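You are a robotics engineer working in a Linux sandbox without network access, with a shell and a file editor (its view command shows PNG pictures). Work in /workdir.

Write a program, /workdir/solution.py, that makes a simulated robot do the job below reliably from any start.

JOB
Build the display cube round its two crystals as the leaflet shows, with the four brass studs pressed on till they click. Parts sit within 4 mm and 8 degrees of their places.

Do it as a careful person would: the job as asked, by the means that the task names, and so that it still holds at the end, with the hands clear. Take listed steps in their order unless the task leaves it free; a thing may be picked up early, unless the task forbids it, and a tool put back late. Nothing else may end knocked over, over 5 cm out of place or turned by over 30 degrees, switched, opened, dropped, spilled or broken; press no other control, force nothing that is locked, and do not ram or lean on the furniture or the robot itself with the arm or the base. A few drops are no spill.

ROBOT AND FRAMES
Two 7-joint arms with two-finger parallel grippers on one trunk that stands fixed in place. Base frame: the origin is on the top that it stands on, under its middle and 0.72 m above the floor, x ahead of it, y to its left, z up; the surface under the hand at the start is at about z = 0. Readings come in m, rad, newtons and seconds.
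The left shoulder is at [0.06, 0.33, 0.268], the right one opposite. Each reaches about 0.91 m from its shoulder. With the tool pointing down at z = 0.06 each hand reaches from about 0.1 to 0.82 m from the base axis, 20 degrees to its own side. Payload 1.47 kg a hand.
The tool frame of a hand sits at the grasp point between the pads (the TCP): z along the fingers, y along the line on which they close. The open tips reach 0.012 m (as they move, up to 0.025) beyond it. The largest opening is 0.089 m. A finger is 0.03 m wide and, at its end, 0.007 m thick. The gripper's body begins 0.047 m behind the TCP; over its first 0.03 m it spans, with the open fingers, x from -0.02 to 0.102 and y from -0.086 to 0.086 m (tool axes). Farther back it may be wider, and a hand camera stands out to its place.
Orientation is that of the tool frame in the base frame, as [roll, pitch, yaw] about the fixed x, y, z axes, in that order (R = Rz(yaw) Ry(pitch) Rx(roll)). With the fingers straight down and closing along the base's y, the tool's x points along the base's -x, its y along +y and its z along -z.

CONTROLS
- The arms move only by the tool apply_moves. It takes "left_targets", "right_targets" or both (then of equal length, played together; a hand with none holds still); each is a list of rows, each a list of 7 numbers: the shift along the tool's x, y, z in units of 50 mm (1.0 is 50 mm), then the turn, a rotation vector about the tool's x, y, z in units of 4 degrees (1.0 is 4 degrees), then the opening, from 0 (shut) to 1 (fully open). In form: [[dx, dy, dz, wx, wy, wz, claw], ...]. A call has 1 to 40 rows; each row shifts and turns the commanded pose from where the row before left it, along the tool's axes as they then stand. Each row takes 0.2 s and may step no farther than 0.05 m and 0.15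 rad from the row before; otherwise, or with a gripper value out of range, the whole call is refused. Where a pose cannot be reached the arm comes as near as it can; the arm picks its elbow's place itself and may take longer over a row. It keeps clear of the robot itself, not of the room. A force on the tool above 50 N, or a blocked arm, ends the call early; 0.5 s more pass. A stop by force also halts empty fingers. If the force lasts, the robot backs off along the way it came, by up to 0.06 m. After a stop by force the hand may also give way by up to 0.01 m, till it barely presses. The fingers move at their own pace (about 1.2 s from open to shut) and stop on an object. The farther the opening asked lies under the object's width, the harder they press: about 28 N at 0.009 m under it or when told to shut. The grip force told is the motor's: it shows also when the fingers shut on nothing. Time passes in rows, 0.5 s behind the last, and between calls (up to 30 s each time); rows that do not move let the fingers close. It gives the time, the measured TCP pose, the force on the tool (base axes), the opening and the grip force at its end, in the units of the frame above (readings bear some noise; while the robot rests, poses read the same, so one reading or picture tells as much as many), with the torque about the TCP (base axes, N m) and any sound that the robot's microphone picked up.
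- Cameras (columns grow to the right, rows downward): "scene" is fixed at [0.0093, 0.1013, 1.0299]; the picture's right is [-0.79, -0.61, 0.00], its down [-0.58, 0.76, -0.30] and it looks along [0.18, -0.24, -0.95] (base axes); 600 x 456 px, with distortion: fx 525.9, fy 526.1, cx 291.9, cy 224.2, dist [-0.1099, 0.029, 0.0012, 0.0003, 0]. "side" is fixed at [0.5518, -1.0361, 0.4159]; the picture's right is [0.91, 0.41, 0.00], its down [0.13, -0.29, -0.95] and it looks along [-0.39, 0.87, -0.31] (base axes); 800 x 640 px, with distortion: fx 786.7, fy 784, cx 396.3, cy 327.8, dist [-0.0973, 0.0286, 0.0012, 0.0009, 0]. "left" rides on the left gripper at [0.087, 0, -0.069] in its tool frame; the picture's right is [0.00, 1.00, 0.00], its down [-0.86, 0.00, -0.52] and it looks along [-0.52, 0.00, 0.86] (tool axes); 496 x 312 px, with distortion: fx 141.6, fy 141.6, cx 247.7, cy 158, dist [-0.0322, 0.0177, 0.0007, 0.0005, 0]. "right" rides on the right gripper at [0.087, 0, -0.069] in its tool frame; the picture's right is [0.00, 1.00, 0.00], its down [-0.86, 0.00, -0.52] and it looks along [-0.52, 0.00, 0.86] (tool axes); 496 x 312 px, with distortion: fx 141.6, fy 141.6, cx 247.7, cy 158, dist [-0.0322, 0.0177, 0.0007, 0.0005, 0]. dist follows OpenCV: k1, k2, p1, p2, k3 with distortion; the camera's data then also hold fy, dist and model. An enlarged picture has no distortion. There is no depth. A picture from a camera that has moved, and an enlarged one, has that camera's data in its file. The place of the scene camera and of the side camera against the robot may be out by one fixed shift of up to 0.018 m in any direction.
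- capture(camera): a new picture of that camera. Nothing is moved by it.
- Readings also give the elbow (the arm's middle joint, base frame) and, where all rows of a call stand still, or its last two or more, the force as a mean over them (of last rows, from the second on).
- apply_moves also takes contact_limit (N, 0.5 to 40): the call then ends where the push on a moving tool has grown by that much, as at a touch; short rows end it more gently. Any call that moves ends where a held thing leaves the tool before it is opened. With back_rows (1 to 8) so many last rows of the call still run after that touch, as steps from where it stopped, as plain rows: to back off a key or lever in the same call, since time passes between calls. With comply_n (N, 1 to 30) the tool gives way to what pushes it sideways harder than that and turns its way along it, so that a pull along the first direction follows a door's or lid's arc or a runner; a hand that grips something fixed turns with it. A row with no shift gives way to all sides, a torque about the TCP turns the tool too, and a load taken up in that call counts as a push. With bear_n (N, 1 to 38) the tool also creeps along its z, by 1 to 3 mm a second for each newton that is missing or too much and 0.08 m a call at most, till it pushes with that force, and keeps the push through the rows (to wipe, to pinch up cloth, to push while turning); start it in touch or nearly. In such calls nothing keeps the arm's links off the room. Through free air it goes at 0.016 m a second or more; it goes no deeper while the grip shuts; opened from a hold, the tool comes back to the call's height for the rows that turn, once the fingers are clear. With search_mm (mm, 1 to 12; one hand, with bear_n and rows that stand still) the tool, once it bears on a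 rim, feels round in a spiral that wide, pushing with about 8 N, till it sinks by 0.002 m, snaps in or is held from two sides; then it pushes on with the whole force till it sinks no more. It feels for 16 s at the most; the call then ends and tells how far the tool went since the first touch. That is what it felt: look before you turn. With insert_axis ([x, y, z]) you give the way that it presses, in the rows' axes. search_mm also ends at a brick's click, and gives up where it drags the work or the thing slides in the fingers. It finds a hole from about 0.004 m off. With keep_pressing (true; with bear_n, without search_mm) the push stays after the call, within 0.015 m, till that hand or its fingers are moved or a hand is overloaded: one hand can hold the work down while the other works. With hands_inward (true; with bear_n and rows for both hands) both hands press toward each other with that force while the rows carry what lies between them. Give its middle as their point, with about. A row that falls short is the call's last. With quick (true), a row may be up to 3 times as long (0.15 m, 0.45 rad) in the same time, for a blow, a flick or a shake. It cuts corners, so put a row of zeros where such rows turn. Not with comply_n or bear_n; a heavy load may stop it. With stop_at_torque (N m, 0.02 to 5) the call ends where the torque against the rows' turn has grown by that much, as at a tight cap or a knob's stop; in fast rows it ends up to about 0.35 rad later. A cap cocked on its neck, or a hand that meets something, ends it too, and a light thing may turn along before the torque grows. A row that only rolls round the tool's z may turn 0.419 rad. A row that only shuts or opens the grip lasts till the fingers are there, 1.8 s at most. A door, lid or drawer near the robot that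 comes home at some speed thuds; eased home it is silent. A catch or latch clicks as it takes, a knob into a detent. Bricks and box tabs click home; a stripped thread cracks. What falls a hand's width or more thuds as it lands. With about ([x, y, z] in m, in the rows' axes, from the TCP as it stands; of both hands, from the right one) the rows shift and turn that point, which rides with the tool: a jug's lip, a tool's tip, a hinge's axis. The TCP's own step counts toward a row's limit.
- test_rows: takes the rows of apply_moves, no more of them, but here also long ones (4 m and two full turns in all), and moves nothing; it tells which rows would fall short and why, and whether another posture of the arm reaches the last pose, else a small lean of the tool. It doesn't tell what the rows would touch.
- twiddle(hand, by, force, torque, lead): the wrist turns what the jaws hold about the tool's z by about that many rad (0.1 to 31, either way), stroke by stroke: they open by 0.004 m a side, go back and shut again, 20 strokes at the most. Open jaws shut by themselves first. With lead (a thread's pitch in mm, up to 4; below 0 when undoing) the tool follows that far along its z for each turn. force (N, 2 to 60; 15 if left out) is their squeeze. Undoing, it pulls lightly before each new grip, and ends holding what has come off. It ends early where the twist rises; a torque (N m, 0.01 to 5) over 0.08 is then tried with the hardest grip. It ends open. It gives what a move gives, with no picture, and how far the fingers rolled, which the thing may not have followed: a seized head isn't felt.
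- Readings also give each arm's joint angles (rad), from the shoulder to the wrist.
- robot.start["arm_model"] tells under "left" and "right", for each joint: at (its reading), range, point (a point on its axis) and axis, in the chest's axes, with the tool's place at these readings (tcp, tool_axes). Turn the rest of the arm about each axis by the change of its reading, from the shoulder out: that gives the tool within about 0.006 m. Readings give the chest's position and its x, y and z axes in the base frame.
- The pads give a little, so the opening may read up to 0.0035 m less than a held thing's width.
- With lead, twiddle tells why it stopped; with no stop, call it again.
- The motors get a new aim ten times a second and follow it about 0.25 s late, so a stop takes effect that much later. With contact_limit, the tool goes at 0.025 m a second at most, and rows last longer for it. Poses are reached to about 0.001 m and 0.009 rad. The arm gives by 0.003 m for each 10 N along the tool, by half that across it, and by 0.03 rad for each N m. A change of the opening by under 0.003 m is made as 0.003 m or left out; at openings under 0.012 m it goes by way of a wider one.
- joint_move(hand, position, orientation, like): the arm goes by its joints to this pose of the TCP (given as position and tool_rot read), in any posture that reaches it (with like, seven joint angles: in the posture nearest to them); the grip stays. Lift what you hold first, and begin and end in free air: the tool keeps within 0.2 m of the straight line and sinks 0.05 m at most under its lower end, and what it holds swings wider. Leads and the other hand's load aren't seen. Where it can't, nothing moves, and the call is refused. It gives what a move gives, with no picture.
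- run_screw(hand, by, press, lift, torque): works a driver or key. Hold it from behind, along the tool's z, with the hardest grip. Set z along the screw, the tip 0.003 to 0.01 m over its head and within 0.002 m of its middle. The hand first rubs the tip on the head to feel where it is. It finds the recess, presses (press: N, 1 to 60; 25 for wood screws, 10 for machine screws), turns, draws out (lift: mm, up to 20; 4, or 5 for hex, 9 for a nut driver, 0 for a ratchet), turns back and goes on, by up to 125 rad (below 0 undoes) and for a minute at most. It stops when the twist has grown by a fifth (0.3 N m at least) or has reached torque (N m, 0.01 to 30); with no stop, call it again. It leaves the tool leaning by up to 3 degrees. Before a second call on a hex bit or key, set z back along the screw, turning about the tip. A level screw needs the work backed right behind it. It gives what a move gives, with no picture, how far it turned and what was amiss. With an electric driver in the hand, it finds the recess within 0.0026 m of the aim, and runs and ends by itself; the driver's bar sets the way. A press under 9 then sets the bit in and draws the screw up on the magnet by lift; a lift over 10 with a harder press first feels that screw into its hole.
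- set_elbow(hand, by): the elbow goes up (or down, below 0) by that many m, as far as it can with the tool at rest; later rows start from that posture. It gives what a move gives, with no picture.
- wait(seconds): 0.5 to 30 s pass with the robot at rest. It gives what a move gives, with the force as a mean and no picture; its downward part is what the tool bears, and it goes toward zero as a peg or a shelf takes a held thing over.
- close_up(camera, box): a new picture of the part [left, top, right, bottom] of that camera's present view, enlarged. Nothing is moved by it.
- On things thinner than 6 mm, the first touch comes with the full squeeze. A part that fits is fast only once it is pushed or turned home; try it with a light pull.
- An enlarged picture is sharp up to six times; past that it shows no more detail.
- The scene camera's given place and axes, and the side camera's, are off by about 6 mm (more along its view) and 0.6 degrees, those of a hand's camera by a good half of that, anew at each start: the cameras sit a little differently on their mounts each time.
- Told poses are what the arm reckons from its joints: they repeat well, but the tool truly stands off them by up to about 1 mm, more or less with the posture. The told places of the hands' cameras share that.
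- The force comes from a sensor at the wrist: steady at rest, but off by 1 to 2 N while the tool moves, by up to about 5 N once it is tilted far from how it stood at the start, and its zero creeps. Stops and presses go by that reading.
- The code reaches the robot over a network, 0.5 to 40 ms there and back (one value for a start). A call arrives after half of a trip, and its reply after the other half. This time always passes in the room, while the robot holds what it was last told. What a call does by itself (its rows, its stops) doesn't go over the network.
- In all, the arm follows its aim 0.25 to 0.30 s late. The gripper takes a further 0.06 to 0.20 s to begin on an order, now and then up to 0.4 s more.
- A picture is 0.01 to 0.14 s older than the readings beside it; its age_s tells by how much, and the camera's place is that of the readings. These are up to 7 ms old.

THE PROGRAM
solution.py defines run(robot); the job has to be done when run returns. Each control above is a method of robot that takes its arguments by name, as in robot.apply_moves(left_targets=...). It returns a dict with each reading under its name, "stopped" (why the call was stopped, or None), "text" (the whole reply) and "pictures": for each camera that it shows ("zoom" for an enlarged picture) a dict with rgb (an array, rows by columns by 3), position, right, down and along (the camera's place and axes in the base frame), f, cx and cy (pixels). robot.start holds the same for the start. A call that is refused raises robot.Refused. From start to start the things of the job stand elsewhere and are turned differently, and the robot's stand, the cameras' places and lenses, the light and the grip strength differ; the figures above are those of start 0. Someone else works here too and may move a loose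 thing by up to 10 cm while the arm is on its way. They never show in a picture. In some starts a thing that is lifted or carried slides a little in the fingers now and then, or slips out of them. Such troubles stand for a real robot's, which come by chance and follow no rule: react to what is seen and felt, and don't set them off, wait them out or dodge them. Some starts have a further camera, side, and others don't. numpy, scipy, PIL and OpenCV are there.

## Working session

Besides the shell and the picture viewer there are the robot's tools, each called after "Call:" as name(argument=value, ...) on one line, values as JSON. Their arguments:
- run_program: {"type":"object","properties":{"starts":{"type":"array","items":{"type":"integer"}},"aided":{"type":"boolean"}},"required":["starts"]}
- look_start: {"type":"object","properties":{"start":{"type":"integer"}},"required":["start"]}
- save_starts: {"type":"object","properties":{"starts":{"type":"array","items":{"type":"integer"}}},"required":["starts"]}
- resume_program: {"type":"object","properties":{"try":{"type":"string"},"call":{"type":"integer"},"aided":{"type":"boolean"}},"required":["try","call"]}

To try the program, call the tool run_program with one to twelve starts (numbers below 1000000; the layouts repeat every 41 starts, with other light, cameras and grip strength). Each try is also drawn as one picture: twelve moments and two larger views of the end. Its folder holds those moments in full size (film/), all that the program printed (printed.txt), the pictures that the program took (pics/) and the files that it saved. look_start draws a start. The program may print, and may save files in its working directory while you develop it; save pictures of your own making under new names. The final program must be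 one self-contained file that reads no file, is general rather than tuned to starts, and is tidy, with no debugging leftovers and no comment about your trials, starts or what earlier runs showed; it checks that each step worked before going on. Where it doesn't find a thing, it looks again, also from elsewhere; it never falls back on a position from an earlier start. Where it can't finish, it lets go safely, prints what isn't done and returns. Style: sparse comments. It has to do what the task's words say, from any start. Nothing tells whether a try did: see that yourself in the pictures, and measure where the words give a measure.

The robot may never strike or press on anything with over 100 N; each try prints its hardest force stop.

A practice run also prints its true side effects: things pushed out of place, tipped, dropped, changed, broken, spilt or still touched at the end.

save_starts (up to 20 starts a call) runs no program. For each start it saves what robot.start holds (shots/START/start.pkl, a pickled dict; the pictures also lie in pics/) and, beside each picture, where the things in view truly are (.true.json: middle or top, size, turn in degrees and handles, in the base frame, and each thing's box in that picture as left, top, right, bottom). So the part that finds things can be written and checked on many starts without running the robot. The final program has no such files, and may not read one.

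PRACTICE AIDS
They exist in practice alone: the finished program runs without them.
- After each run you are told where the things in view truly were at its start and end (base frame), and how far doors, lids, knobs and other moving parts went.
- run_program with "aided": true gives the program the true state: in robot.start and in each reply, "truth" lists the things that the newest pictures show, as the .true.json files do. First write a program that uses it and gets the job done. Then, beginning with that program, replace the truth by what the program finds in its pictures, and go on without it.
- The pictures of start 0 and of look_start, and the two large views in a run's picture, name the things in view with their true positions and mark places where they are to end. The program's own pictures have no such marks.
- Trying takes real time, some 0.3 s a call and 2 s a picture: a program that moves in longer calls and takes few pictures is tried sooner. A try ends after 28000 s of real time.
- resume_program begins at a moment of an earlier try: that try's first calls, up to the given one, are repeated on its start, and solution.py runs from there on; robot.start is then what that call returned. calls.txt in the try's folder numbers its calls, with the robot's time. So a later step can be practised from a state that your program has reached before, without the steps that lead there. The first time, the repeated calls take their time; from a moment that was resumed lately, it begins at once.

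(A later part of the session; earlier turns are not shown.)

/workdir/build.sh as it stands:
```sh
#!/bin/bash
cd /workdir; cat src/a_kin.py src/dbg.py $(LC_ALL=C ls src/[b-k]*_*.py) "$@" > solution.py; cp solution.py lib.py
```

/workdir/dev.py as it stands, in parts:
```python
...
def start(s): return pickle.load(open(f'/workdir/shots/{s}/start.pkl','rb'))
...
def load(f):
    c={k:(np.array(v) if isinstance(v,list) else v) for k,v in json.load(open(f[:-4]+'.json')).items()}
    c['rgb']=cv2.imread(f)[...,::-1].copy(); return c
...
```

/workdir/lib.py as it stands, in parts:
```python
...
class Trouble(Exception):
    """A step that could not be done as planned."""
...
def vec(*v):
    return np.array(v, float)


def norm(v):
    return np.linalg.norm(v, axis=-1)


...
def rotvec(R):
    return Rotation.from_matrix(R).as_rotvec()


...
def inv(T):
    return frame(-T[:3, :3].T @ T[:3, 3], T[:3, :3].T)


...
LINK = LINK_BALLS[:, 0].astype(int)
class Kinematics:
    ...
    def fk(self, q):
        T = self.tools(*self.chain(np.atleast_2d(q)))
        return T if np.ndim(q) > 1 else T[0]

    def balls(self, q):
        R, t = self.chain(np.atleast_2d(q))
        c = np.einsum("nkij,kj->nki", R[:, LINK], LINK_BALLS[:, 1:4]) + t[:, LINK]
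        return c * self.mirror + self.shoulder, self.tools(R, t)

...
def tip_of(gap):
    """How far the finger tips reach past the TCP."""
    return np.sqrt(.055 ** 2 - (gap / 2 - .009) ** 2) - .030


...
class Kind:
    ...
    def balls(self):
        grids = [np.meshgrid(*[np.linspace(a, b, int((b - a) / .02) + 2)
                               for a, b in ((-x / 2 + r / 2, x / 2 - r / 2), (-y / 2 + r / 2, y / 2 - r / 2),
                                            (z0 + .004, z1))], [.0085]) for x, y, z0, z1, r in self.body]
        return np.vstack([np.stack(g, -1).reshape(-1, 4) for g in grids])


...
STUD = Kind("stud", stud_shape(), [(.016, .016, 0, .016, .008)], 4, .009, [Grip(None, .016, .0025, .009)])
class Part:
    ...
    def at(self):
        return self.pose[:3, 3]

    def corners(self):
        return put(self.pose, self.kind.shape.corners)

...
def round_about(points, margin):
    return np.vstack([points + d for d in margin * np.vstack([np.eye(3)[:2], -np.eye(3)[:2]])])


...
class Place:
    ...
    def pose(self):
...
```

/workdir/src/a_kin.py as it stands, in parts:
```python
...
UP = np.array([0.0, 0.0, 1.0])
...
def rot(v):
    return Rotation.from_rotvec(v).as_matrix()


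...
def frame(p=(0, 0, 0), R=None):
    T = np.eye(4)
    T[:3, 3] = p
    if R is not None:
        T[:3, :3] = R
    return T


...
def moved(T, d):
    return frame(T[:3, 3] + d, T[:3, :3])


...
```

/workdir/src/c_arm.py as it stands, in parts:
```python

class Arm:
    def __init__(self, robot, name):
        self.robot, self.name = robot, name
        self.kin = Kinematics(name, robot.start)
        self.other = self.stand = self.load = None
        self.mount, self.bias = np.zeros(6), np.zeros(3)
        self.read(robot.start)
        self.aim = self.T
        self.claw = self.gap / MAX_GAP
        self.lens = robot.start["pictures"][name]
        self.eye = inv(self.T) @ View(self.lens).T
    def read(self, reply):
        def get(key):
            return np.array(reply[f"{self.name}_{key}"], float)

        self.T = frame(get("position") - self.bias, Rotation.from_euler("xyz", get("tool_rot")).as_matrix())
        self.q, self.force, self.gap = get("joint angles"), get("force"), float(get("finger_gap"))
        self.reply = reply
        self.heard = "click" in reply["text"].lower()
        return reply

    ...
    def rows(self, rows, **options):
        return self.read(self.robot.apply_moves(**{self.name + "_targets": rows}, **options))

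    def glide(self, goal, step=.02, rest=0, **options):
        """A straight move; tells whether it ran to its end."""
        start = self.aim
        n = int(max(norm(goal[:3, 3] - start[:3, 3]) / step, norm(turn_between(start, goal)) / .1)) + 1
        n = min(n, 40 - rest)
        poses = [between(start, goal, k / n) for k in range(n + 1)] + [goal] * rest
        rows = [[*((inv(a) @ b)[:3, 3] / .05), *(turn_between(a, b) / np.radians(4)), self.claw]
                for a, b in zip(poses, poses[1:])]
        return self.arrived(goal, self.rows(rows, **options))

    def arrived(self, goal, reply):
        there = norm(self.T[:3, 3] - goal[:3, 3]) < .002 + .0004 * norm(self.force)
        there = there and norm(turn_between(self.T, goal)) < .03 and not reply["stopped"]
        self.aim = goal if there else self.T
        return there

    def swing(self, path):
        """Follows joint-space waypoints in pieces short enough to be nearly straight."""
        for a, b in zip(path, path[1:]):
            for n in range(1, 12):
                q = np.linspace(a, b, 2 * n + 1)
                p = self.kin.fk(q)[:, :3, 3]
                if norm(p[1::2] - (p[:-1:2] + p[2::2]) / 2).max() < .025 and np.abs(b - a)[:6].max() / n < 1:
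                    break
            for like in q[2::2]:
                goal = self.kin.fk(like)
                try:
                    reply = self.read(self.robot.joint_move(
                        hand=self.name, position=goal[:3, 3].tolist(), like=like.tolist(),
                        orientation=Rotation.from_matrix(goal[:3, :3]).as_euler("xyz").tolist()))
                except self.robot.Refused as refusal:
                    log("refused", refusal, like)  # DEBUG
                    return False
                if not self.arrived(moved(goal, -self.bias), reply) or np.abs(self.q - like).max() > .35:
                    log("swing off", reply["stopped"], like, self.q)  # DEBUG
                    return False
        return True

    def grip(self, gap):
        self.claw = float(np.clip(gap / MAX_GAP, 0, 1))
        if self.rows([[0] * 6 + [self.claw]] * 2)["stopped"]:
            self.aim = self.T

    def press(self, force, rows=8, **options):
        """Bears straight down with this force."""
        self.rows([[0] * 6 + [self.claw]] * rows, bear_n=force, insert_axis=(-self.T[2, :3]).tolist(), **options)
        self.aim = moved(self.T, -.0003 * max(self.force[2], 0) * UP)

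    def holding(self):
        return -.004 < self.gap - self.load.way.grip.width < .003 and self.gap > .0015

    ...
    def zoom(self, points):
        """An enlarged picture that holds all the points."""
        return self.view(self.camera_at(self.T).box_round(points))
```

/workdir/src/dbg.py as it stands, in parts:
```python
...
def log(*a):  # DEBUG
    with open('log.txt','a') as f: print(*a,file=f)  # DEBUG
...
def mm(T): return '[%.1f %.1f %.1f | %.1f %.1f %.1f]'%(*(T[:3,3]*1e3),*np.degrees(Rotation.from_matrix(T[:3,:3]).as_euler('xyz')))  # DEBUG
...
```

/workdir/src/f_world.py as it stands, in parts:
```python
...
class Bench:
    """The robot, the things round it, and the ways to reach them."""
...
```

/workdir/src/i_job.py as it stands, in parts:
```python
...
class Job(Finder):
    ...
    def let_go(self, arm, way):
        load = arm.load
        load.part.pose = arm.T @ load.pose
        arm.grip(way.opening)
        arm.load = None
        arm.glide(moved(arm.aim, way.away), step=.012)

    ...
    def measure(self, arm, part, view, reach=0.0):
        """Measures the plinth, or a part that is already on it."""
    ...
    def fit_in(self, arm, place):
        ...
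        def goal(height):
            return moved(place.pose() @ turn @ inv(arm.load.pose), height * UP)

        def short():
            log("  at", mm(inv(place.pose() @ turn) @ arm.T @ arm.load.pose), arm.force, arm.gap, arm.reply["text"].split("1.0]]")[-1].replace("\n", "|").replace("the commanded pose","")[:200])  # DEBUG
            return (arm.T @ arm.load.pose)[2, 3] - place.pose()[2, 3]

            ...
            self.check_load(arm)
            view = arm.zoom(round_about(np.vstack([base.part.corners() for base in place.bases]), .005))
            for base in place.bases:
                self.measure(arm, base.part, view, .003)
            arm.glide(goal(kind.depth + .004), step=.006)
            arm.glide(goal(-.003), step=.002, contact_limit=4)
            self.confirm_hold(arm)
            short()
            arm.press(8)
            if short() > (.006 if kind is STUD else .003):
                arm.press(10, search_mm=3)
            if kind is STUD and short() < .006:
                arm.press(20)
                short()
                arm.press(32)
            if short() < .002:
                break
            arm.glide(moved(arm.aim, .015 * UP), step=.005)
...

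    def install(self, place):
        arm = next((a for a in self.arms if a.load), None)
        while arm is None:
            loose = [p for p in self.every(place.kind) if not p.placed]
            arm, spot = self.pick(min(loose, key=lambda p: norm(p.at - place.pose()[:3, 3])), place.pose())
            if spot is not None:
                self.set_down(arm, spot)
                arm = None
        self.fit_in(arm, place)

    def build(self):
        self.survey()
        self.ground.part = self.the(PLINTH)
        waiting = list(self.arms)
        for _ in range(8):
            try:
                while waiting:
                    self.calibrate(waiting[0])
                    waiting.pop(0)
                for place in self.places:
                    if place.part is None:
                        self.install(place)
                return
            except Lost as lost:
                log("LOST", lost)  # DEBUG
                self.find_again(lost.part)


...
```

Call:
resume_program(try="012_start22", call=341, aided=true)

```text
start 22: the program ran to its end; ended at 500 s after 18 calls; force stops 0; side effects: none; picture: runs/013_start22/film.png
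truly, at the start (base frame, m): cube plinth middle [0.243, 0.021, 0.02], turned 35.0 degrees; tall crystal middle [0.413, -0.048, 0.035], turned -99.0 degrees; squat crystal middle [0.439, 0.125, 0.022], turned -178.0 degrees; mirror pane middle [0.432, 0.292, 0.066], turned -85.0 degrees; side pane middle [0.279, 0.32, 0.065], turned -85.0 degrees; side pane middle [0.286, 0.24, 0.065], turned -85.0 degrees; chrome clip middle [0.44, 0.048, 0.015], turned 27.0 degrees; chrome clip middle [0.392, 0.067, 0.015], turned -30.0 degrees; chrome clip middle [0.239, -0.357, 0.015], turned 97.0 degrees; chrome clip middle [0.183, -0.336, 0.015], turned 116.0 degrees; top pane middle [0.452, -0.329, 0.014], turned 168.0 degrees; brass stud middle [0.422, -0.229, 0.008], turned 107.0 degrees; brass stud middle [0.247, -0.216, 0.008], turned -30.0 degrees; brass stud middle [0.15, -0.131, 0.008], turned 7.0 degrees; brass stud middle [0.329, -0.147, 0.008], turned 81.0 degrees; display cube leaflet middle [0.596, 0.0, 0.133], turned -90.0 degrees
truly, at the end (base frame, m): cube plinth middle [0.244, 0.02, 0.02], turned 36.0 degrees; tall crystal middle [0.223, -0.005, 0.053], turned 38.0 degrees; squat crystal middle [0.274, 0.032, 0.04], turned -54.0 degrees; mirror pane middle [0.211, 0.065, 0.074], turned -144.0 degrees; side pane middle [0.307, 0.065, 0.073], turned -144.0 degrees; side pane middle [0.18, -0.026, 0.073], turned -144.0 degrees; chrome clip middle [0.199, -0.053, 0.133], turned 36.0 degrees; chrome clip middle [0.162, -0.001, 0.133], turned 36.0 degrees; chrome clip middle [0.326, 0.039, 0.133], turned -144.0 degrees; chrome clip middle [0.288, 0.091, 0.133], turned -144.0 degrees; top pane middle [0.244, 0.019, 0.148], turned -144.0 degrees; brass stud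 middle [0.422, -0.229, 0.008], turned 107.0 degrees; brass stud middle [0.247, -0.216, 0.008], turned -30.0 degrees; brass stud middle [0.161, -0.001, 0.147], turned 125.0 degrees; brass stud middle [0.329, -0.147, 0.008], turned 81.0 degrees; pane holder middle [0.332, 0.284, 0.014], turned -85.0 degrees
['stopped', 'text', 'time', 'chest position', 'chest axes', 'truth', 'pictures', 'arm_model']
[ 1.244 -0.195  0.051  2.4   -0.031  1.127 -0.173] [160.7 0.7 168.5 | -179.9 11.2 -85.0]
unload t 473.9 T-T0 [0.1 0.1 0. ] aim [0.  0.  0.3] rot [-0.2 -0.1 -0. ] F [0.2 0.3 6.6] [-0.05, 0.04, -0.03] 
open t 475.7 T-T0 [0.2 0.1 0.2] aim [0.  0.  0.3] rot [-0.  -0.1  0. ] F [0.1 0.5 0.2] [-0.09, 0.03, -0.03] 
shut t 478.2 T-T0 [-0.1  1.9 26.6] aim [-0.1  1.9 26.5] rot [-0.2 -0.1  0. ] F [0.3 0.3 0. ] [-0.06, 0.04, -0.03] 
touch t 480.7 T-T0 [-0.1  0.1 12.7] aim [-0.1  0.1 12.7] rot [-0.2 -0.1  0. ] F [0.3 0.  0.4] [-0.06, 0.02, -0.03] |stopped in row 10 (left hand): the force on the t
press t 482.9 T-T0 [ 0.6 -1.1 -0.9] aim [ 0.6  -1.1  -3.21] rot [ 0.   0.4 -0.1] F [-0.3  0.5  7.7] [-0.05, 0.02, -0.03] 
press t 485.0 T-T0 [ 0.6 -2.5 -1.8] aim [ 0.6  -2.5  -6.36] rot [-0.2  0.3 -0. ] F [-0.8  1.3 15.2] [-0.03, 0.0, -0.03] 
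press t 487.1 T-T0 [ 0.8 -3.3 -2. ] aim [ 0.8  -3.3  -8.99] rot [-0.4  0.3 -0.1] F [-2.3  4.  23.3] [0.0, 0.04, -0.03] 
up t 487.9 T-T0 [ 0.1  2.1 -1.4] aim [ 0.1  2.1 -1.4] rot [ 0.6 -0.2  0. ] F [ 0.6 -0.8  3.3] [-0.06, -0.01, -0.04] |heard: snap
press comply t 490.1 T-T0 [ 0.3  1.4 -1.6] aim [ 0.3   1.4  -3.91] rot [ 0.3 -0.4 -0. ] F [ 1.1 -1.   7.7] [-0.1, -0.02, -0.03] 
press comply t 492.2 T-T0 [ 1.1 -0.3 -2.3] aim [ 1.1  -0.3  -6.86] rot [ 0.1 -0.4 -0. ] F [ 0.3  0.  15.2] [-0.05, -0.01, -0.03] 
press comply t 494.3 T-T0 [ 0.4 -1.3 -2.1] aim [ 0.4  -1.3  -8.85] rot [-0.3 -0.4 -0. ] F [ 0.   0.5 22.5] [-0.06, -0.04, -0.03] 
up t 495.1 T-T0 [-0.4  3.9 -1. ] aim [-0.4  3.9 -1. ] rot [ 0.6  0.2 -0. ] F [ 1.  -1.1  4.9] [-0.07, -0.02, -0.03] 
plain t 496.2 T-T0 [ 0.1  2.  -1.7] aim [ 0.  0. -3.] rot [0.1 0.  0.1] F [ 1.4 -1.3 12.8] [-0.11, -0.05, -0.02] 
plain t 497.4 T-T0 [ 0.2  0.8 -1.8] aim [ 0.  0. -6.] rot [-0.1 -0.   0.1] F [ 0.9 -0.2 18.8] [-0.14, -0.05, -0.02] 
plain t 498.5 T-T0 [ 0.2  0.1 -2. ] aim [ 0.  0. -9.] rot [-0.2 -0.1  0. ] F [-0.4  1.4 25.1] [-0.07, -0.03, -0.02] 
up t 499.7 T-T0 [-1.4  4.7 26.9] aim [-1.4  4.7 26.9] rot [ 1.1  0.6 -0. ] F [0.  0.5 0.3] [-0.09, 0.01, -0.04]
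```

```bash
cd /workdir && cp solution.py lib.py && cat > /tmp/c.py <<'EOF'
import sys; sys.path.insert(0,'/workdir')
from lib import *; import dev
k=Kinematics('left',dev.start(22)); q=vec(1.244,-0.195,0.051,2.4,-0.031,1.127,-0.173)
T=k.fk(q); J=np.stack([np.r_[(k.fk(q+1e-5*d)[:3,3]-T[:3,3]),rotvec(k.fk(q+1e-5*d)[:3,:3]@T[:3,:3].T)]/1e-5 for d in np.eye(7)],1)
print(J)
for kp in ([1500,1500,1000,1000,1000,800,800],[1]*7): print((J/np.array(kp))@J.T[:,2]*1e3)
EOF
python3 /tmp/c.py
```

```text
[[-0.3295 -0.032  -0.305  -0.1052 -0.1838 -0.0647  0.    ]
 [-0.1007  0.0943 -0.0926  0.3831 -0.0486  0.2485 -0.    ]
 [ 0.     -0.3444 -0.002  -0.3497 -0.0066 -0.0277  0.    ]
 [ 0.      0.9471  0.0622  0.9619 -0.2257  0.9662  0.0155]
 [ 0.      0.321  -0.1835  0.2732  0.7731  0.2554 -0.1923]
 [-1.     -0.     -0.981   0.0099  0.5927  0.0348  0.9812]]
[ 0.0482 -0.1637  0.2024 -0.5859 -0.1829 -0.0066]
[  51.4256 -172.8123  241.7083 -687.9575 -217.937    -6.3787]
```

```bash
cd /workdir && python3 - <<'EOF'
import re
s=open('src/c_arm.py').read()
old=s[s.index('    def press(self'):s.index('    def holding')]
new='''    def unloaded(self, T, force):
        """The aim at which the springy arm stands at T while it bears this force."""
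        poses = self.kin.fk(self.q + np.vstack([np.zeros(7), 1e-4 * np.eye(7)]))
        J = np.hstack([poses[1:, :3, 3] - poses[0, :3, 3], rotvec(poses[1:, :3, :3] @ poses[0, :3, :3].T)]) / 1e-4
        give = J.T @ J[:, :3] @ force / JOINT_STIFFNESS
        give[:3] += T[:3, :3] @ (TOOL_GIVE * (force @ T[:3, :3]))
        return frame(T[:3, 3] - give[:3], rot(-give[3:]) @ T[:3, :3])

    def press(self, pose, force):
        """Bears straight down with about this force, over pose and at the height that the hand has reached."""
        self.steer(self.unloaded(moved(pose, (self.T[2, 3] - pose[2, 3]) * UP), force * UP), .002, 2)

    def feel_in(self, force):
        self.rows([[0] * 6 + [self.claw]] * 8, bear_n=force, insert_axis=(-self.T[2, :3]).tolist(), search_mm=3)
        self.aim = self.unloaded(self.T, self.force)

'''
s=s.replace(old,new)
s=s.replace('''    def glide(self, goal, step=.02, rest=0, **options):
        """A straight move; tells whether it ran to its end."""
        start = self.aim
''','''    def steer(self, goal, step, rest=0, **options):
        start = self.aim
''').replace('''        return self.arrived(goal, self.rows(rows, **options))
''','''        self.aim = self.unloaded(self.T, self.force) if self.rows(rows, **options)["stopped"] else goal

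    def glide(self, goal, step=.02, **options):
        """A straight move; tells whether it ran to its end."""
        self.steer(goal, step, **options)
        return self.arrived(goal, self.reply)
''')
s=s.replace('''        self.heard = "click" in reply["text"].lower()
''','''        self.heard = " ".join(line for line in reply["text"].lower().splitlines() if line.startswith("heard"))
''')
s=s.replace('\n\nclass Arm:','''

JOINT_STIFFNESS = 950.0
TOOL_GIVE = vec(.00015, .00015, .0003)


class Arm:''')
open('src/c_arm.py','w').write(s)
EOF
cat > src/t4.py <<'EOF'

def run(robot):
    import pickle
    s0=pickle.load(open('/workdir/shots/22/start.pkl','rb'))
    st=dict(s0); st.update({k:v for k,v in robot.start.items() if k!='pictures'})
    class R:
        start=st; Refused=robot.Refused
        def __getattr__(s,n): return getattr(robot,n)
    b=Bench(R()); a=b.arms[0]
    def rep(n):
        print(n,'t',a.reply['time'],'T-T0',(a.T[:3,3]-T0[:3,3])*1e3,'aim',((a.aim[:3,3]-T0[:3,3])*1e3).round(1),'rot',np.degrees(rotvec(a.T[:3,:3]@T0[:3,:3].T)).round(1),'F',a.force,a.heard)
    T0=a.T.copy(); a.aim=a.unloaded(a.T,a.force); a.claw=0
    a.press(T0,1); rep('unload')
    a.grip(.032); rep('open')
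    a.glide(moved(T0,.025*UP)); a.grip(0); rep('shut')
    a.glide(moved(T0,.0*UP),step=.002,contact_limit=4); rep('touch')
    T0=a.T.copy()
    for f in (4,8,11,14,17,20,23,26,29,32):
        a.press(T0,f); rep('press %d'%f)
    a.press(T0,2); rep('ease')
    a.glide(moved(T0,.04*UP)); rep('up')
EOF
cat src/a_kin.py src/dbg.py src/b_plan.py src/c_arm.py src/d_view.py src/e_parts.py src/f_world.py src/t4.py > solution.py
```

```text
(no output)
```

Call:
resume_program(try="012_start22", call=341, aided=true)

```text
start 22: the program ran to its end; ended at 498 s after 17 calls; force stops 0; side effects: none; picture: runs/014_start22/film.png
truly, at the start (base frame, m): cube plinth middle [0.243, 0.021, 0.02], turned 35.0 degrees; tall crystal middle [0.413, -0.048, 0.035], turned -99.0 degrees; squat crystal middle [0.439, 0.125, 0.022], turned -178.0 degrees; mirror pane middle [0.432, 0.292, 0.066], turned -85.0 degrees; side pane middle [0.279, 0.32, 0.065], turned -85.0 degrees; side pane middle [0.286, 0.24, 0.065], turned -85.0 degrees; chrome clip middle [0.44, 0.048, 0.015], turned 27.0 degrees; chrome clip middle [0.392, 0.067, 0.015], turned -30.0 degrees; chrome clip middle [0.239, -0.357, 0.015], turned 97.0 degrees; chrome clip middle [0.183, -0.336, 0.015], turned 116.0 degrees; top pane middle [0.452, -0.329, 0.014], turned 168.0 degrees; brass stud middle [0.422, -0.229, 0.008], turned 107.0 degrees; brass stud middle [0.247, -0.216, 0.008], turned -30.0 degrees; brass stud middle [0.15, -0.131, 0.008], turned 7.0 degrees; brass stud middle [0.329, -0.147, 0.008], turned 81.0 degrees; display cube leaflet middle [0.596, 0.0, 0.133], turned -90.0 degrees
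truly, at the end (base frame, m): cube plinth middle [0.244, 0.02, 0.02], turned 36.0 degrees; tall crystal middle [0.223, -0.005, 0.053], turned 38.0 degrees; squat crystal middle [0.274, 0.032, 0.04], turned -54.0 degrees; mirror pane middle [0.211, 0.065, 0.074], turned -144.0 degrees; side pane middle [0.307, 0.065, 0.073], turned -144.0 degrees; side pane middle [0.18, -0.026, 0.073], turned -144.0 degrees; chrome clip middle [0.198, -0.051, 0.133], turned 36.0 degrees; chrome clip middle [0.161, 0.001, 0.133], turned 36.0 degrees; chrome clip middle [0.326, 0.039, 0.133], turned -144.0 degrees; chrome clip middle [0.289, 0.092, 0.133], turned -144.0 degrees; top pane middle [0.244, 0.02, 0.148], turned -145.0 degrees; brass stud middle [0.422, -0.229, 0.008], turned 107.0 degrees; brass stud middle [0.247, -0.216, 0.008], turned -30.0 degrees; brass stud middle [0.161, 0.0, 0.147], turned 124.0 degrees; brass stud middle [0.329, -0.147, 0.008], turned 81.0 degrees; pane holder middle [0.332, 0.284, 0.014], turned -85.0 degrees
unload t 474.7 T-T0 [0.2 0.1 0.2] aim [-0.1  0.2 -0.5] rot [0. 0. 0.] F [0.4 0.  0.8] 
open t 476.1 T-T0 [0.2 0.1 0.2] aim [-0.1  0.2 -0.5] rot [0. 0. 0.] F [0.  0.4 0.2] 
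shut t 478.6 T-T0 [ 0.2 -0.3 25.9] aim [ 0.  0. 25.] rot [-0.1 -0.1 -0. ] F [ 0.1  0.4 -0.2] 
touch t 481.0 T-T0 [ 0.4 -0.4 12.5] aim [ 0.4 -0.4 12.5] rot [-0.1 -0.1 -0. ] F [ 0.2 -0.1  0.7] 
press 4 t 482.4 T-T0 [ 0.3  0.3 -0.3] aim [-0.2  0.8 -2.2] rot [-0.1 -0.  -0. ] F [0.  0.1 3.9] 
press 8 t 483.7 T-T0 [-0.2  0.2 -0.7] aim [-0.4  1.6 -4.7] rot [-0.3 -0.1  0.2] F [ 0.3 -0.3  7.2] 
press 11 t 485.1 T-T0 [-0.2  0.2 -0.9] aim [-0.6  2.3 -6.8] rot [-0.4  0.3  0.1] F [ 0.5 -0.5 10.9] 
press 14 t 486.2 T-T0 [ 0.1 -0.5 -1.5] aim [-0.8  2.9 -8.7] rot [0.  0.  0.1] F [ 1.3 -1.3 12.8] 
press 17 t 487.6 T-T0 [ 0.  -0.4 -2.4] aim [ -0.9   3.5 -10.9] rot [-0.1 -0.   0.1] F [ 0.3 -0.1 16.3] heard: snap
press 20 t 488.9 T-T0 [ 0.2 -0.2 -2.4] aim [ -1.1   4.1 -13.5] rot [-0.2 -0.   0.1] F [ 0.2  0.2 20.3] 
press 23 t 490.1 T-T0 [ 0.  -0.5 -2.5] aim [ -1.3   4.7 -15.1] rot [-0.2  0.2  0. ] F [ 0.   0.2 24.1] 
press 26 t 491.2 T-T0 [-0.5 -0.7 -2.5] aim [ -1.4   5.3 -16.9] rot [-0.4  0.1  0. ] F [ 0.   0.2 25.7] 
press 29 t 492.4 T-T0 [-0.1 -0.8 -2.6] aim [ -1.6   6.  -18.5] rot [-0.   0.2  0.1] F [ 0.   0.4 29.3] 
press 32 t 493.5 T-T0 [-0.2 -0.7 -2.7] aim [ -1.8   6.6 -20.3] rot [-0.2  0.2  0. ] F [ 0.1  0.3 32.9] 
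ease t 496.2 T-T0 [ 0.3 -0.7 -1.7] aim [-0.1  0.4 -3.8] rot [-0.3 -0.   0. ] F [ 0.6 -0.6  4.7] 
up t 497.5 T-T0 [ 0.1  0.  39.4] aim [ 0.  0. 40.] rot [-0.1 -0.  -0. ] F [ 0.   0.5 -0.1]
```

```bash
cd /workdir
python3 - <<'EOF'
s=open('src/c_arm.py').read()
s=s.replace('''                if not self.arrived(moved(goal, -self.bias), reply) or np.abs(self.q - like).max() > .35:
''','''                astray = norm(np.diff(self.kin.balls([self.q, like])[0][:, LINK > 2], axis=0)).max() > .05
                if not self.arrived(moved(goal, -self.bias), reply) or astray:
''')
open('src/c_arm.py','w').write(s)
s=open('src/i_job.py').read()
old=s[s.index('            short()\n            arm.press(8)'):s.index('    def install')]
new='''            short()
            arm.press(goal(0), 4)
            arm.press(goal(0), 8)
            if short() > .003 + (.002 if kind is STUD else 0):
                arm.feel_in(10)
            if short() < .002 + (.002 if kind is STUD else 0):
                break
            arm.glide(moved(arm.aim, .015 * UP), step=.005)
        else:
            raise Trouble(f"the {kind.name} doesn't go in")
        arm.press(arm.T, 1)
        short()  # DEBUG
        self.let_go(arm, way)
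        part.pose = moved(part.pose, (place.pose()[2, 3] - part.at[2]) * UP)
        part.placed, place.part = True, part
        self.measure(arm, part, arm.zoom(round_about(part.corners(), .01)), .003)
        if kind is STUD:
            self.click_home(arm, part)

    def click_home(self, arm, stud):
        """Presses the stud on with the shut fingertips."""
        R, above = arm.aim[:3, :3], arm.aim
        pose = frame(stud.at + STUD.height * UP - tip_of(0) * R[:, 2], R)
        arm.grip(0)
        arm.glide(moved(pose, .01 * UP))
        arm.glide(moved(pose, -.004 * UP), step=.002, contact_limit=4)
        log("  touch", mm(inv(pose) @ arm.T), arm.force)  # DEBUG
        for force in (7, 13, 19, 25, 31):
            arm.press(pose, force)
            log("  press", force, mm(inv(pose) @ arm.T), arm.force, arm.heard)  # DEBUG
            if arm.heard:
                break
        arm.press(pose, 1)
        log("  eased", mm(inv(pose) @ arm.T), arm.force, arm.heard)  # DEBUG
        arm.glide(above)
        arm.grip(.04)
        self.measure(arm, stud, arm.zoom(round_about(stud.corners(), .01)), .003)

'''
s=s.replace(old,new)
s=s.replace("for _ in range(8):\n            try:","for _ in range(12):\n            try:")
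open('src/i_job.py','w').write(s)
EOF
./build.sh; python3 -c "import lib"; grep -h "LOST\|DROPPED\|again" runs/01[12]*/log.txt
```

```text
  at [-0.2 -0.5 -0.1 | 0.8 -0.2 0.0] [0.  0.1 1.2] 0.0048 |stopped in row 8 (left hand): it sank and bears again, or is held from two sides;  is now the measured one
  DROPPED [418.5 169.5 212.3 | -179.7 0.1 -94.3] 
LOST the mirror is not where it was
again [418.5 169.5 0.0 | 0.0 0.0 0.0] [0.413, 0.168, 0.066] -94.0 6
LOST the top pane is not where it was
again [418.9 -370.5 0.0 | 0.0 0.0 87.8] [0.341, -0.329, 0.014] 91.0 0
  at [-2.8 3.0 -0.3 | -1.8 -1.5 2.3] [ 0.  -0.4  0.8] 0.0279 |stopped in row 8 (right hand): it sank and bears again, or is held from two sides;  is now the measured one
LOST the squat crystal is not where it was
again [439.0 125.0 0.0 | 0.0 0.0 -178.0] [0.379, 0.155, 0.022] -174.0 0
LOST the plinth is not where it was
again [280.6 -86.8 0.0 | 0.0 0.0 177.7] [0.284, -0.089, 0.02] 178.0 0
LOST the plinth is not where it was
again [280.5 -87.1 0.0 | 0.0 0.0 177.6] [0.284, -0.089, 0.02] 178.0 0
LOST the plinth is not where it was
again [280.8 -86.6 0.0 | 0.0 0.0 177.7] [0.284, -0.089, 0.02] 178.0 0
LOST the plinth is not where it was
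again [281.0 -86.7 0.0 | 0.0 0.0 177.7] [0.284, -0.089, 0.02] 178.0 0
```

Call:
run_program(starts=[8,0,3,4,5,6], aided=true)

```text
start 8: the program ran to its end; ended at 558 s after 420 calls; force stops 0; side effects: cb stud is still touched; picture: runs/015_start8/film.png
truly, at the start (base frame, m): cube plinth middle [0.284, -0.089, 0.02], turned 178.0 degrees; tall crystal middle [0.443, -0.042, 0.035], turned -73.0 degrees; squat crystal middle [0.168, 0.076, 0.022], turned -18.0 degrees; mirror pane middle [0.446, 0.113, 0.066], turned -90.0 degrees; side pane middle [0.297, 0.154, 0.065], turned -90.0 degrees; side pane middle [0.296, 0.074, 0.065], turned -90.0 degrees; chrome clip middle [0.395, -0.193, 0.015], turned -146.0 degrees; chrome clip middle [0.113, -0.13, 0.015], turned 93.0 degrees; chrome clip middle [0.212, -0.231, 0.015], turned -127.0 degrees; chrome clip middle [0.26, -0.197, 0.015], turned 116.0 degrees; top pane middle [0.386, -0.365, 0.014], turned -89.0 degrees; brass stud middle [0.113, -0.448, 0.008], turned -137.0 degrees; brass stud middle [0.209, -0.319, 0.008], turned 87.0 degrees; brass stud middle [0.195, -0.52, 0.008], turned 64.0 degrees; brass stud middle [0.295, -0.349, 0.008], turned -139.0 degrees; display cube leaflet middle [0.596, -0.1, 0.133], turned -90.0 degrees
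truly, at the end (base frame, m): cube plinth middle [0.283, -0.089, 0.02], turned 178.0 degrees; tall crystal middle [0.315, -0.081, 0.053], turned -32.0 degrees; squat crystal middle [0.252, -0.079, 0.04], turned -3.0 degrees; mirror pane middle [0.281, -0.145, 0.074], turned 178.0 degrees; side pane middle [0.205, -0.086, 0.073], turned 178.0 degrees; side pane middle [0.361, -0.093, 0.073], turned -2.0 degrees; chrome clip middle [0.36, -0.125, 0.133], turned 178.0 degrees; chrome clip middle [0.206, -0.054, 0.133], turned 178.0 degrees; chrome clip middle [0.203, -0.118, 0.133], turned 179.0 degrees; chrome clip middle [0.363, -0.061, 0.133], turned 178.0 degrees; top pane middle [0.283, -0.09, 0.148], turned -3.0 degrees; brass stud middle [0.113, -0.447, 0.068], turned -138.0 degrees; brass stud middle [0.363, -0.061, 0.147], turned 59.0 degrees; brass stud middle [0.195, -0.52, 0.008], turned 64.0 degrees; brass stud middle [0.36, -0.125, 0.147], turned -92.0 degrees
not done: the right arm finds no way

start 0: the program ran to its end; ended at 502 s after 376 calls; force stops 0; side effects: none; picture: runs/015_start0/film.png
truly, at the start (base frame, m): cube plinth middle [0.277, -0.088, 0.02], turned -176.0 degrees; tall crystal middle [0.207, -0.242, 0.035], turned -75.0 degrees; squat crystal middle [0.434, 0.014, 0.022], turned 76.0 degrees; mirror pane middle [0.33, 0.161, 0.066], turned -83.0 degrees; side pane middle [0.176, 0.183, 0.065], turned -83.0 degrees; side pane middle [0.186, 0.104, 0.065], turned -83.0 degrees; chrome clip middle [0.073, -0.163, 0.015], turned 109.0 degrees; chrome clip middle [0.148, -0.245, 0.015], turned -45.0 degrees; chrome clip middle [0.249, -0.514, 0.015], turned 155.0 degrees; chrome clip middle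 [0.207, -0.306, 0.015], turned -58.0 degrees; top pane middle [0.384, -0.351, 0.014], turned 89.0 degrees; brass stud middle [0.279, -0.436, 0.008], turned 59.0 degrees; brass stud middle [0.355, -0.199, 0.008], turned -135.0 degrees; brass stud middle [0.155, -0.317, 0.008], turned -16.0 degrees; brass stud middle [0.164, -0.358, 0.008], turned -150.0 degrees; display cube leaflet middle [0.587, -0.097, 0.133], turned -89.0 degrees
truly, at the end (base frame, m): cube plinth middle [0.277, -0.088, 0.02], turned -176.0 degrees; tall crystal middle [0.308, -0.078, 0.053], turned -86.0 degrees; squat crystal middle [0.245, -0.082, 0.04], turned 95.0 degrees; mirror pane middle [0.28, -0.144, 0.074], turned -176.0 degrees; side pane middle [0.199, -0.094, 0.073], turned -176.0 degrees; side pane middle [0.354, -0.082, 0.073], turned -176.0 degrees; chrome clip middle [0.196, -0.062, 0.133], turned -176.0 degrees; chrome clip middle [0.352, -0.05, 0.133], turned -176.0 degrees; chrome clip middle [0.201, -0.126, 0.133], turned -176.0 degrees; chrome clip middle [0.357, -0.114, 0.133], turned 4.0 degrees; top pane middle [0.277, -0.088, 0.148], turned -175.0 degrees; brass stud middle [0.279, -0.436, 0.008], turned 59.0 degrees; brass stud middle [0.352, -0.05, 0.147], turned -115.0 degrees; brass stud middle [0.155, -0.317, 0.008], turned -16.0 degrees; brass stud middle [0.164, -0.358, 0.008], turned -150.0 degrees
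not done: the right arm finds no way

start 3: the program ran to its end; ended at 406 s after 263 calls; force stops 0; side effects: cb clip is still touched; picture: runs/015_start3/film.png
truly, at the start (base frame, m): cube plinth middle [0.341, 0.237, 0.02], turned -92.0 degrees; tall crystal middle [0.454, 0.252, 0.035], turned -127.0 degrees; squat crystal middle [0.46, 0.403, 0.022], turned -169.0 degrees; mirror pane middle [0.355, 0.514, 0.066], turned -76.0 degrees; side pane middle [0.2, 0.517, 0.065], turned -76.0 degrees; side pane middle [0.219, 0.439, 0.065], turned -76.0 degrees; chrome clip middle [0.22, 0.236, 0.015], turned -114.0 degrees; chrome clip middle [0.387, -0.211, 0.015], turned -85.0 degrees; chrome clip middle [0.242, 0.024, 0.015], turned 18.0 degrees; chrome clip middle [0.245, -0.108, 0.015], turned 27.0 degrees; top pane middle [0.375, 0.012, 0.014], turned 76.0 degrees; brass stud middle [0.195, 0.317, 0.008], turned -159.0 degrees; brass stud middle [0.217, -0.041, 0.008], turned 168.0 degrees; brass stud middle [0.236, 0.072, 0.008], turned -24.0 degrees; brass stud middle [0.05, 0.059, 0.008], turned 111.0 degrees; pane holder middle [0.258, 0.49, 0.014], turned -76.0 degrees
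truly, at the end (base frame, m): cube plinth middle [0.34, 0.236, 0.02], turned -93.0 degrees; tall crystal middle [0.332, 0.268, 0.053], turned 147.0 degrees; squat crystal middle [0.331, 0.205, 0.04], turned -93.0 degrees; mirror pane middle [0.396, 0.233, 0.074], turned -93.0 degrees; side pane middle [0.336, 0.158, 0.073], turned -93.0 degrees; side pane middle [0.343, 0.314, 0.073], turned -93.0 degrees; chrome clip middle [0.311, 0.315, 0.133], turned 87.0 degrees; chrome clip middle [0.387, -0.211, 0.015], turned -85.0 degrees; chrome clip middle [0.375, 0.312, 0.133], turned 87.0 degrees; chrome clip middle [0.3, 0.164, 0.143], turned 87.0 degrees; top pane middle [0.375, 0.012, 0.014], turned 76.0 degrees; brass stud middle [0.195, 0.317, 0.008], turned -159.0 degrees; brass stud middle [0.217, -0.041, 0.008], turned 168.0 degrees; brass stud middle [0.236, 0.072, 0.008], turned -24.0 degrees; brass stud middle [0.05, 0.059, 0.008], turned 111.0 degrees; display cube leaflet middle [0.596, 0.2, 0.133], turned -90.0 degrees
not done: the clip doesn't go in

start 4: the program ran to its end; ended at 553 s after 425 calls; force stops 0; side effects: none; picture: runs/015_start4/film.png
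truly, at the start (base frame, m): cube plinth middle [0.266, 0.317, 0.02], turned -80.0 degrees; tall crystal middle [0.436, 0.268, 0.035], turned -169.0 degrees; squat crystal middle [0.426, 0.439, 0.022], turned 134.0 degrees; mirror pane middle [0.337, 0.575, 0.066], turned -84.0 degrees; side pane middle [0.183, 0.599, 0.065], turned -84.0 degrees; side pane middle [0.192, 0.519, 0.065], turned -84.0 degrees; chrome clip middle [0.146, 0.259, 0.015], turned 180.0 degrees; chrome clip middle [0.105, 0.075, 0.015], turned -62.0 degrees; chrome clip middle [0.364, 0.16, 0.015], turned -157.0 degrees; chrome clip middle [0.22, 0.062, 0.015], turned -44.0 degrees; top pane middle [0.365, 0.018, 0.014], turned 0.0 degrees; brass stud middle [0.437, 0.321, 0.008], turned 0.0 degrees; brass stud middle [0.23, -0.083, 0.008], turned -96.0 degrees; brass stud middle [0.258, 0.124, 0.008], turned 61.0 degrees; brass stud middle [0.105, 0.204, 0.008], turned -76.0 degrees; display cube leaflet middle [0.582, 0.303, 0.133], turned -90.0 degrees
truly, at the end (base frame, m): cube plinth middle [0.266, 0.317, 0.02], turned -80.0 degrees; tall crystal middle [0.254, 0.346, 0.053], turned -50.0 degrees; squat crystal middle [0.263, 0.286, 0.04], turned -110.0 degrees; mirror pane middle [0.321, 0.327, 0.074], turned -80.0 degrees; side pane middle [0.279, 0.24, 0.073], turned 100.0 degrees; side pane middle [0.253, 0.394, 0.073], turned -80.0 degrees; chrome clip middle [0.221, 0.387, 0.133], turned -80.0 degrees; chrome clip middle [0.248, 0.235, 0.133], turned -79.0 degrees; chrome clip middle [0.285, 0.399, 0.133], turned -79.0 degrees; chrome clip middle [0.31, 0.246, 0.133], turned -80.0 degrees; top pane middle [0.265, 0.317, 0.148], turned 100.0 degrees; brass stud middle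 [0.285, 0.399, 0.147], turned 9.0 degrees; brass stud middle [0.248, 0.235, 0.147], turned -49.0 degrees; brass stud middle [0.31, 0.246, 0.147], turned 91.0 degrees; display cube leaflet middle [0.582, 0.303, 0.133], turned -90.0 degrees; pane holder middle [0.237, 0.564, 0.014], turned -84.0 degrees
done

start 5: the program ran to its end; ended at 293 s after 184 calls; force stops 0; side effects: cb side is still touched; picture: runs/015_start5/film.png
truly, at the start (base frame, m): cube plinth middle [0.312, 0.212, 0.02], turned -90.0 degrees; tall crystal middle [0.089, 0.151, 0.035], turned -127.0 degrees; squat crystal middle [0.437, 0.278, 0.022], turned -115.0 degrees; mirror pane middle [0.381, 0.443, 0.066], turned -103.0 degrees; side pane middle [0.244, 0.516, 0.065], turned -103.0 degrees; side pane middle [0.226, 0.438, 0.065], turned -103.0 degrees; chrome clip middle [0.304, 0.067, 0.015], turned -100.0 degrees; chrome clip middle [0.424, 0.222, 0.015], turned -7.0 degrees; chrome clip middle [0.256, 0.072, 0.015], turned -38.0 degrees; chrome clip middle [0.089, -0.178, 0.015], turned -126.0 degrees; top pane middle [0.364, -0.081, 0.014], turned 107.0 degrees; brass stud middle [0.138, -0.109, 0.008], turned 41.0 degrees; brass stud middle [0.176, 0.125, 0.008], turned 27.0 degrees; brass stud middle [0.205, 0.035, 0.008], turned 30.0 degrees; brass stud middle [0.371, 0.085, 0.008], turned 97.0 degrees; display cube leaflet middle [0.584, 0.176, 0.133], turned -91.0 degrees
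truly, at the end (base frame, m): cube plinth middle [0.31, 0.214, 0.02], turned -91.0 degrees; tall crystal middle [0.302, 0.244, 0.053], turned -152.0 degrees; squat crystal middle [0.3, 0.183, 0.04], turned 59.0 degrees; mirror pane middle [0.366, 0.212, 0.074], turned -91.0 degrees; side pane middle [0.306, 0.139, 0.091], turned 89.0 degrees; side pane middle [0.312, 0.292, 0.073], turned -91.0 degrees; chrome clip middle [0.304, 0.067, 0.015], turned -100.0 degrees; chrome clip middle [0.424, 0.222, 0.015], turned -7.0 degrees; chrome clip middle [0.256, 0.072, 0.015], turned -38.0 degrees; chrome clip middle [0.089, -0.178, 0.015], turned -126.0 degrees; top pane middle [0.364, -0.081, 0.014], turned 107.0 degrees; brass stud middle [0.138, -0.109, 0.008], turned 41.0 degrees; brass stud middle [0.176, 0.125, 0.008], turned 27.0 degrees; brass stud middle [0.205, 0.035, 0.008], turned 30.0 degrees; brass stud middle [0.371, 0.085, 0.008], turned 97.0 degrees; display cube leaflet middle [0.584, 0.176, 0.133], turned -91.0 degrees
not done: the side pane doesn't go in

start 6: the program ran to its end; ended at 393 s after 257 calls; force stops 0; side effects: none; picture: runs/015_start6/film.png
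truly, at the start (base frame, m): cube plinth middle [0.312, -0.1, 0.02], turned -90.0 degrees; tall crystal middle [0.185, -0.181, 0.035], turned 78.0 degrees; squat crystal middle [0.294, -0.28, 0.022], turned -89.0 degrees; mirror pane middle [0.395, 0.212, 0.066], turned -77.0 degrees; side pane middle [0.24, 0.217, 0.065], turned -77.0 degrees; side pane middle [0.258, 0.139, 0.065], turned -77.0 degrees; chrome clip middle [0.449, -0.057, 0.015], turned -123.0 degrees; chrome clip middle [0.429, -0.357, 0.015], turned -74.0 degrees; chrome clip middle [0.329, -0.36, 0.015], turned 62.0 degrees; chrome clip middle [0.156, -0.473, 0.015], turned 29.0 degrees; top pane middle [0.313, -0.533, 0.014], turned 0.0 degrees; brass stud middle [0.096, -0.035, 0.008], turned 110.0 degrees; brass stud middle [0.062, -0.151, 0.008], turned -110.0 degrees; brass stud middle [0.103, -0.107, 0.008], turned 31.0 degrees; brass stud middle [0.184, -0.325, 0.008], turned 36.0 degrees; short branch middle [0.232, -0.868, 0.037], turned 90.0 degrees
truly, at the end (base frame, m): cube plinth middle [0.316, -0.103, 0.02], turned -87.0 degrees; tall crystal middle [0.306, -0.073, 0.053], turned 2.0 degrees; squat crystal middle [0.308, -0.134, 0.04], turned -88.0 degrees; mirror pane middle [0.372, -0.1, 0.074], turned -87.0 degrees; side pane middle [0.32, -0.181, 0.073], turned -87.0 degrees; side pane middle [0.313, -0.025, 0.073], turned -87.0 degrees; chrome clip middle [0.281, -0.026, 0.133], turned -87.0 degrees; chrome clip middle [0.288, -0.182, 0.133], turned 92.0 degrees; chrome clip middle [0.345, -0.023, 0.133], turned 93.0 degrees; chrome clip middle [0.156, -0.473, 0.015], turned 29.0 degrees; top pane middle [0.313, -0.533, 0.014], turned 0.0 degrees; brass stud middle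 [0.096, -0.035, 0.008], turned 110.0 degrees; brass stud middle [0.062, -0.151, 0.008], turned -110.0 degrees; brass stud middle [0.103, -0.107, 0.008], turned 31.0 degrees; brass stud middle [0.184, -0.325, 0.008], turned 36.0 degrees; display cube leaflet middle [0.586, -0.018, 0.133], turned -92.0 degrees
not done: no hand can take the clip
```

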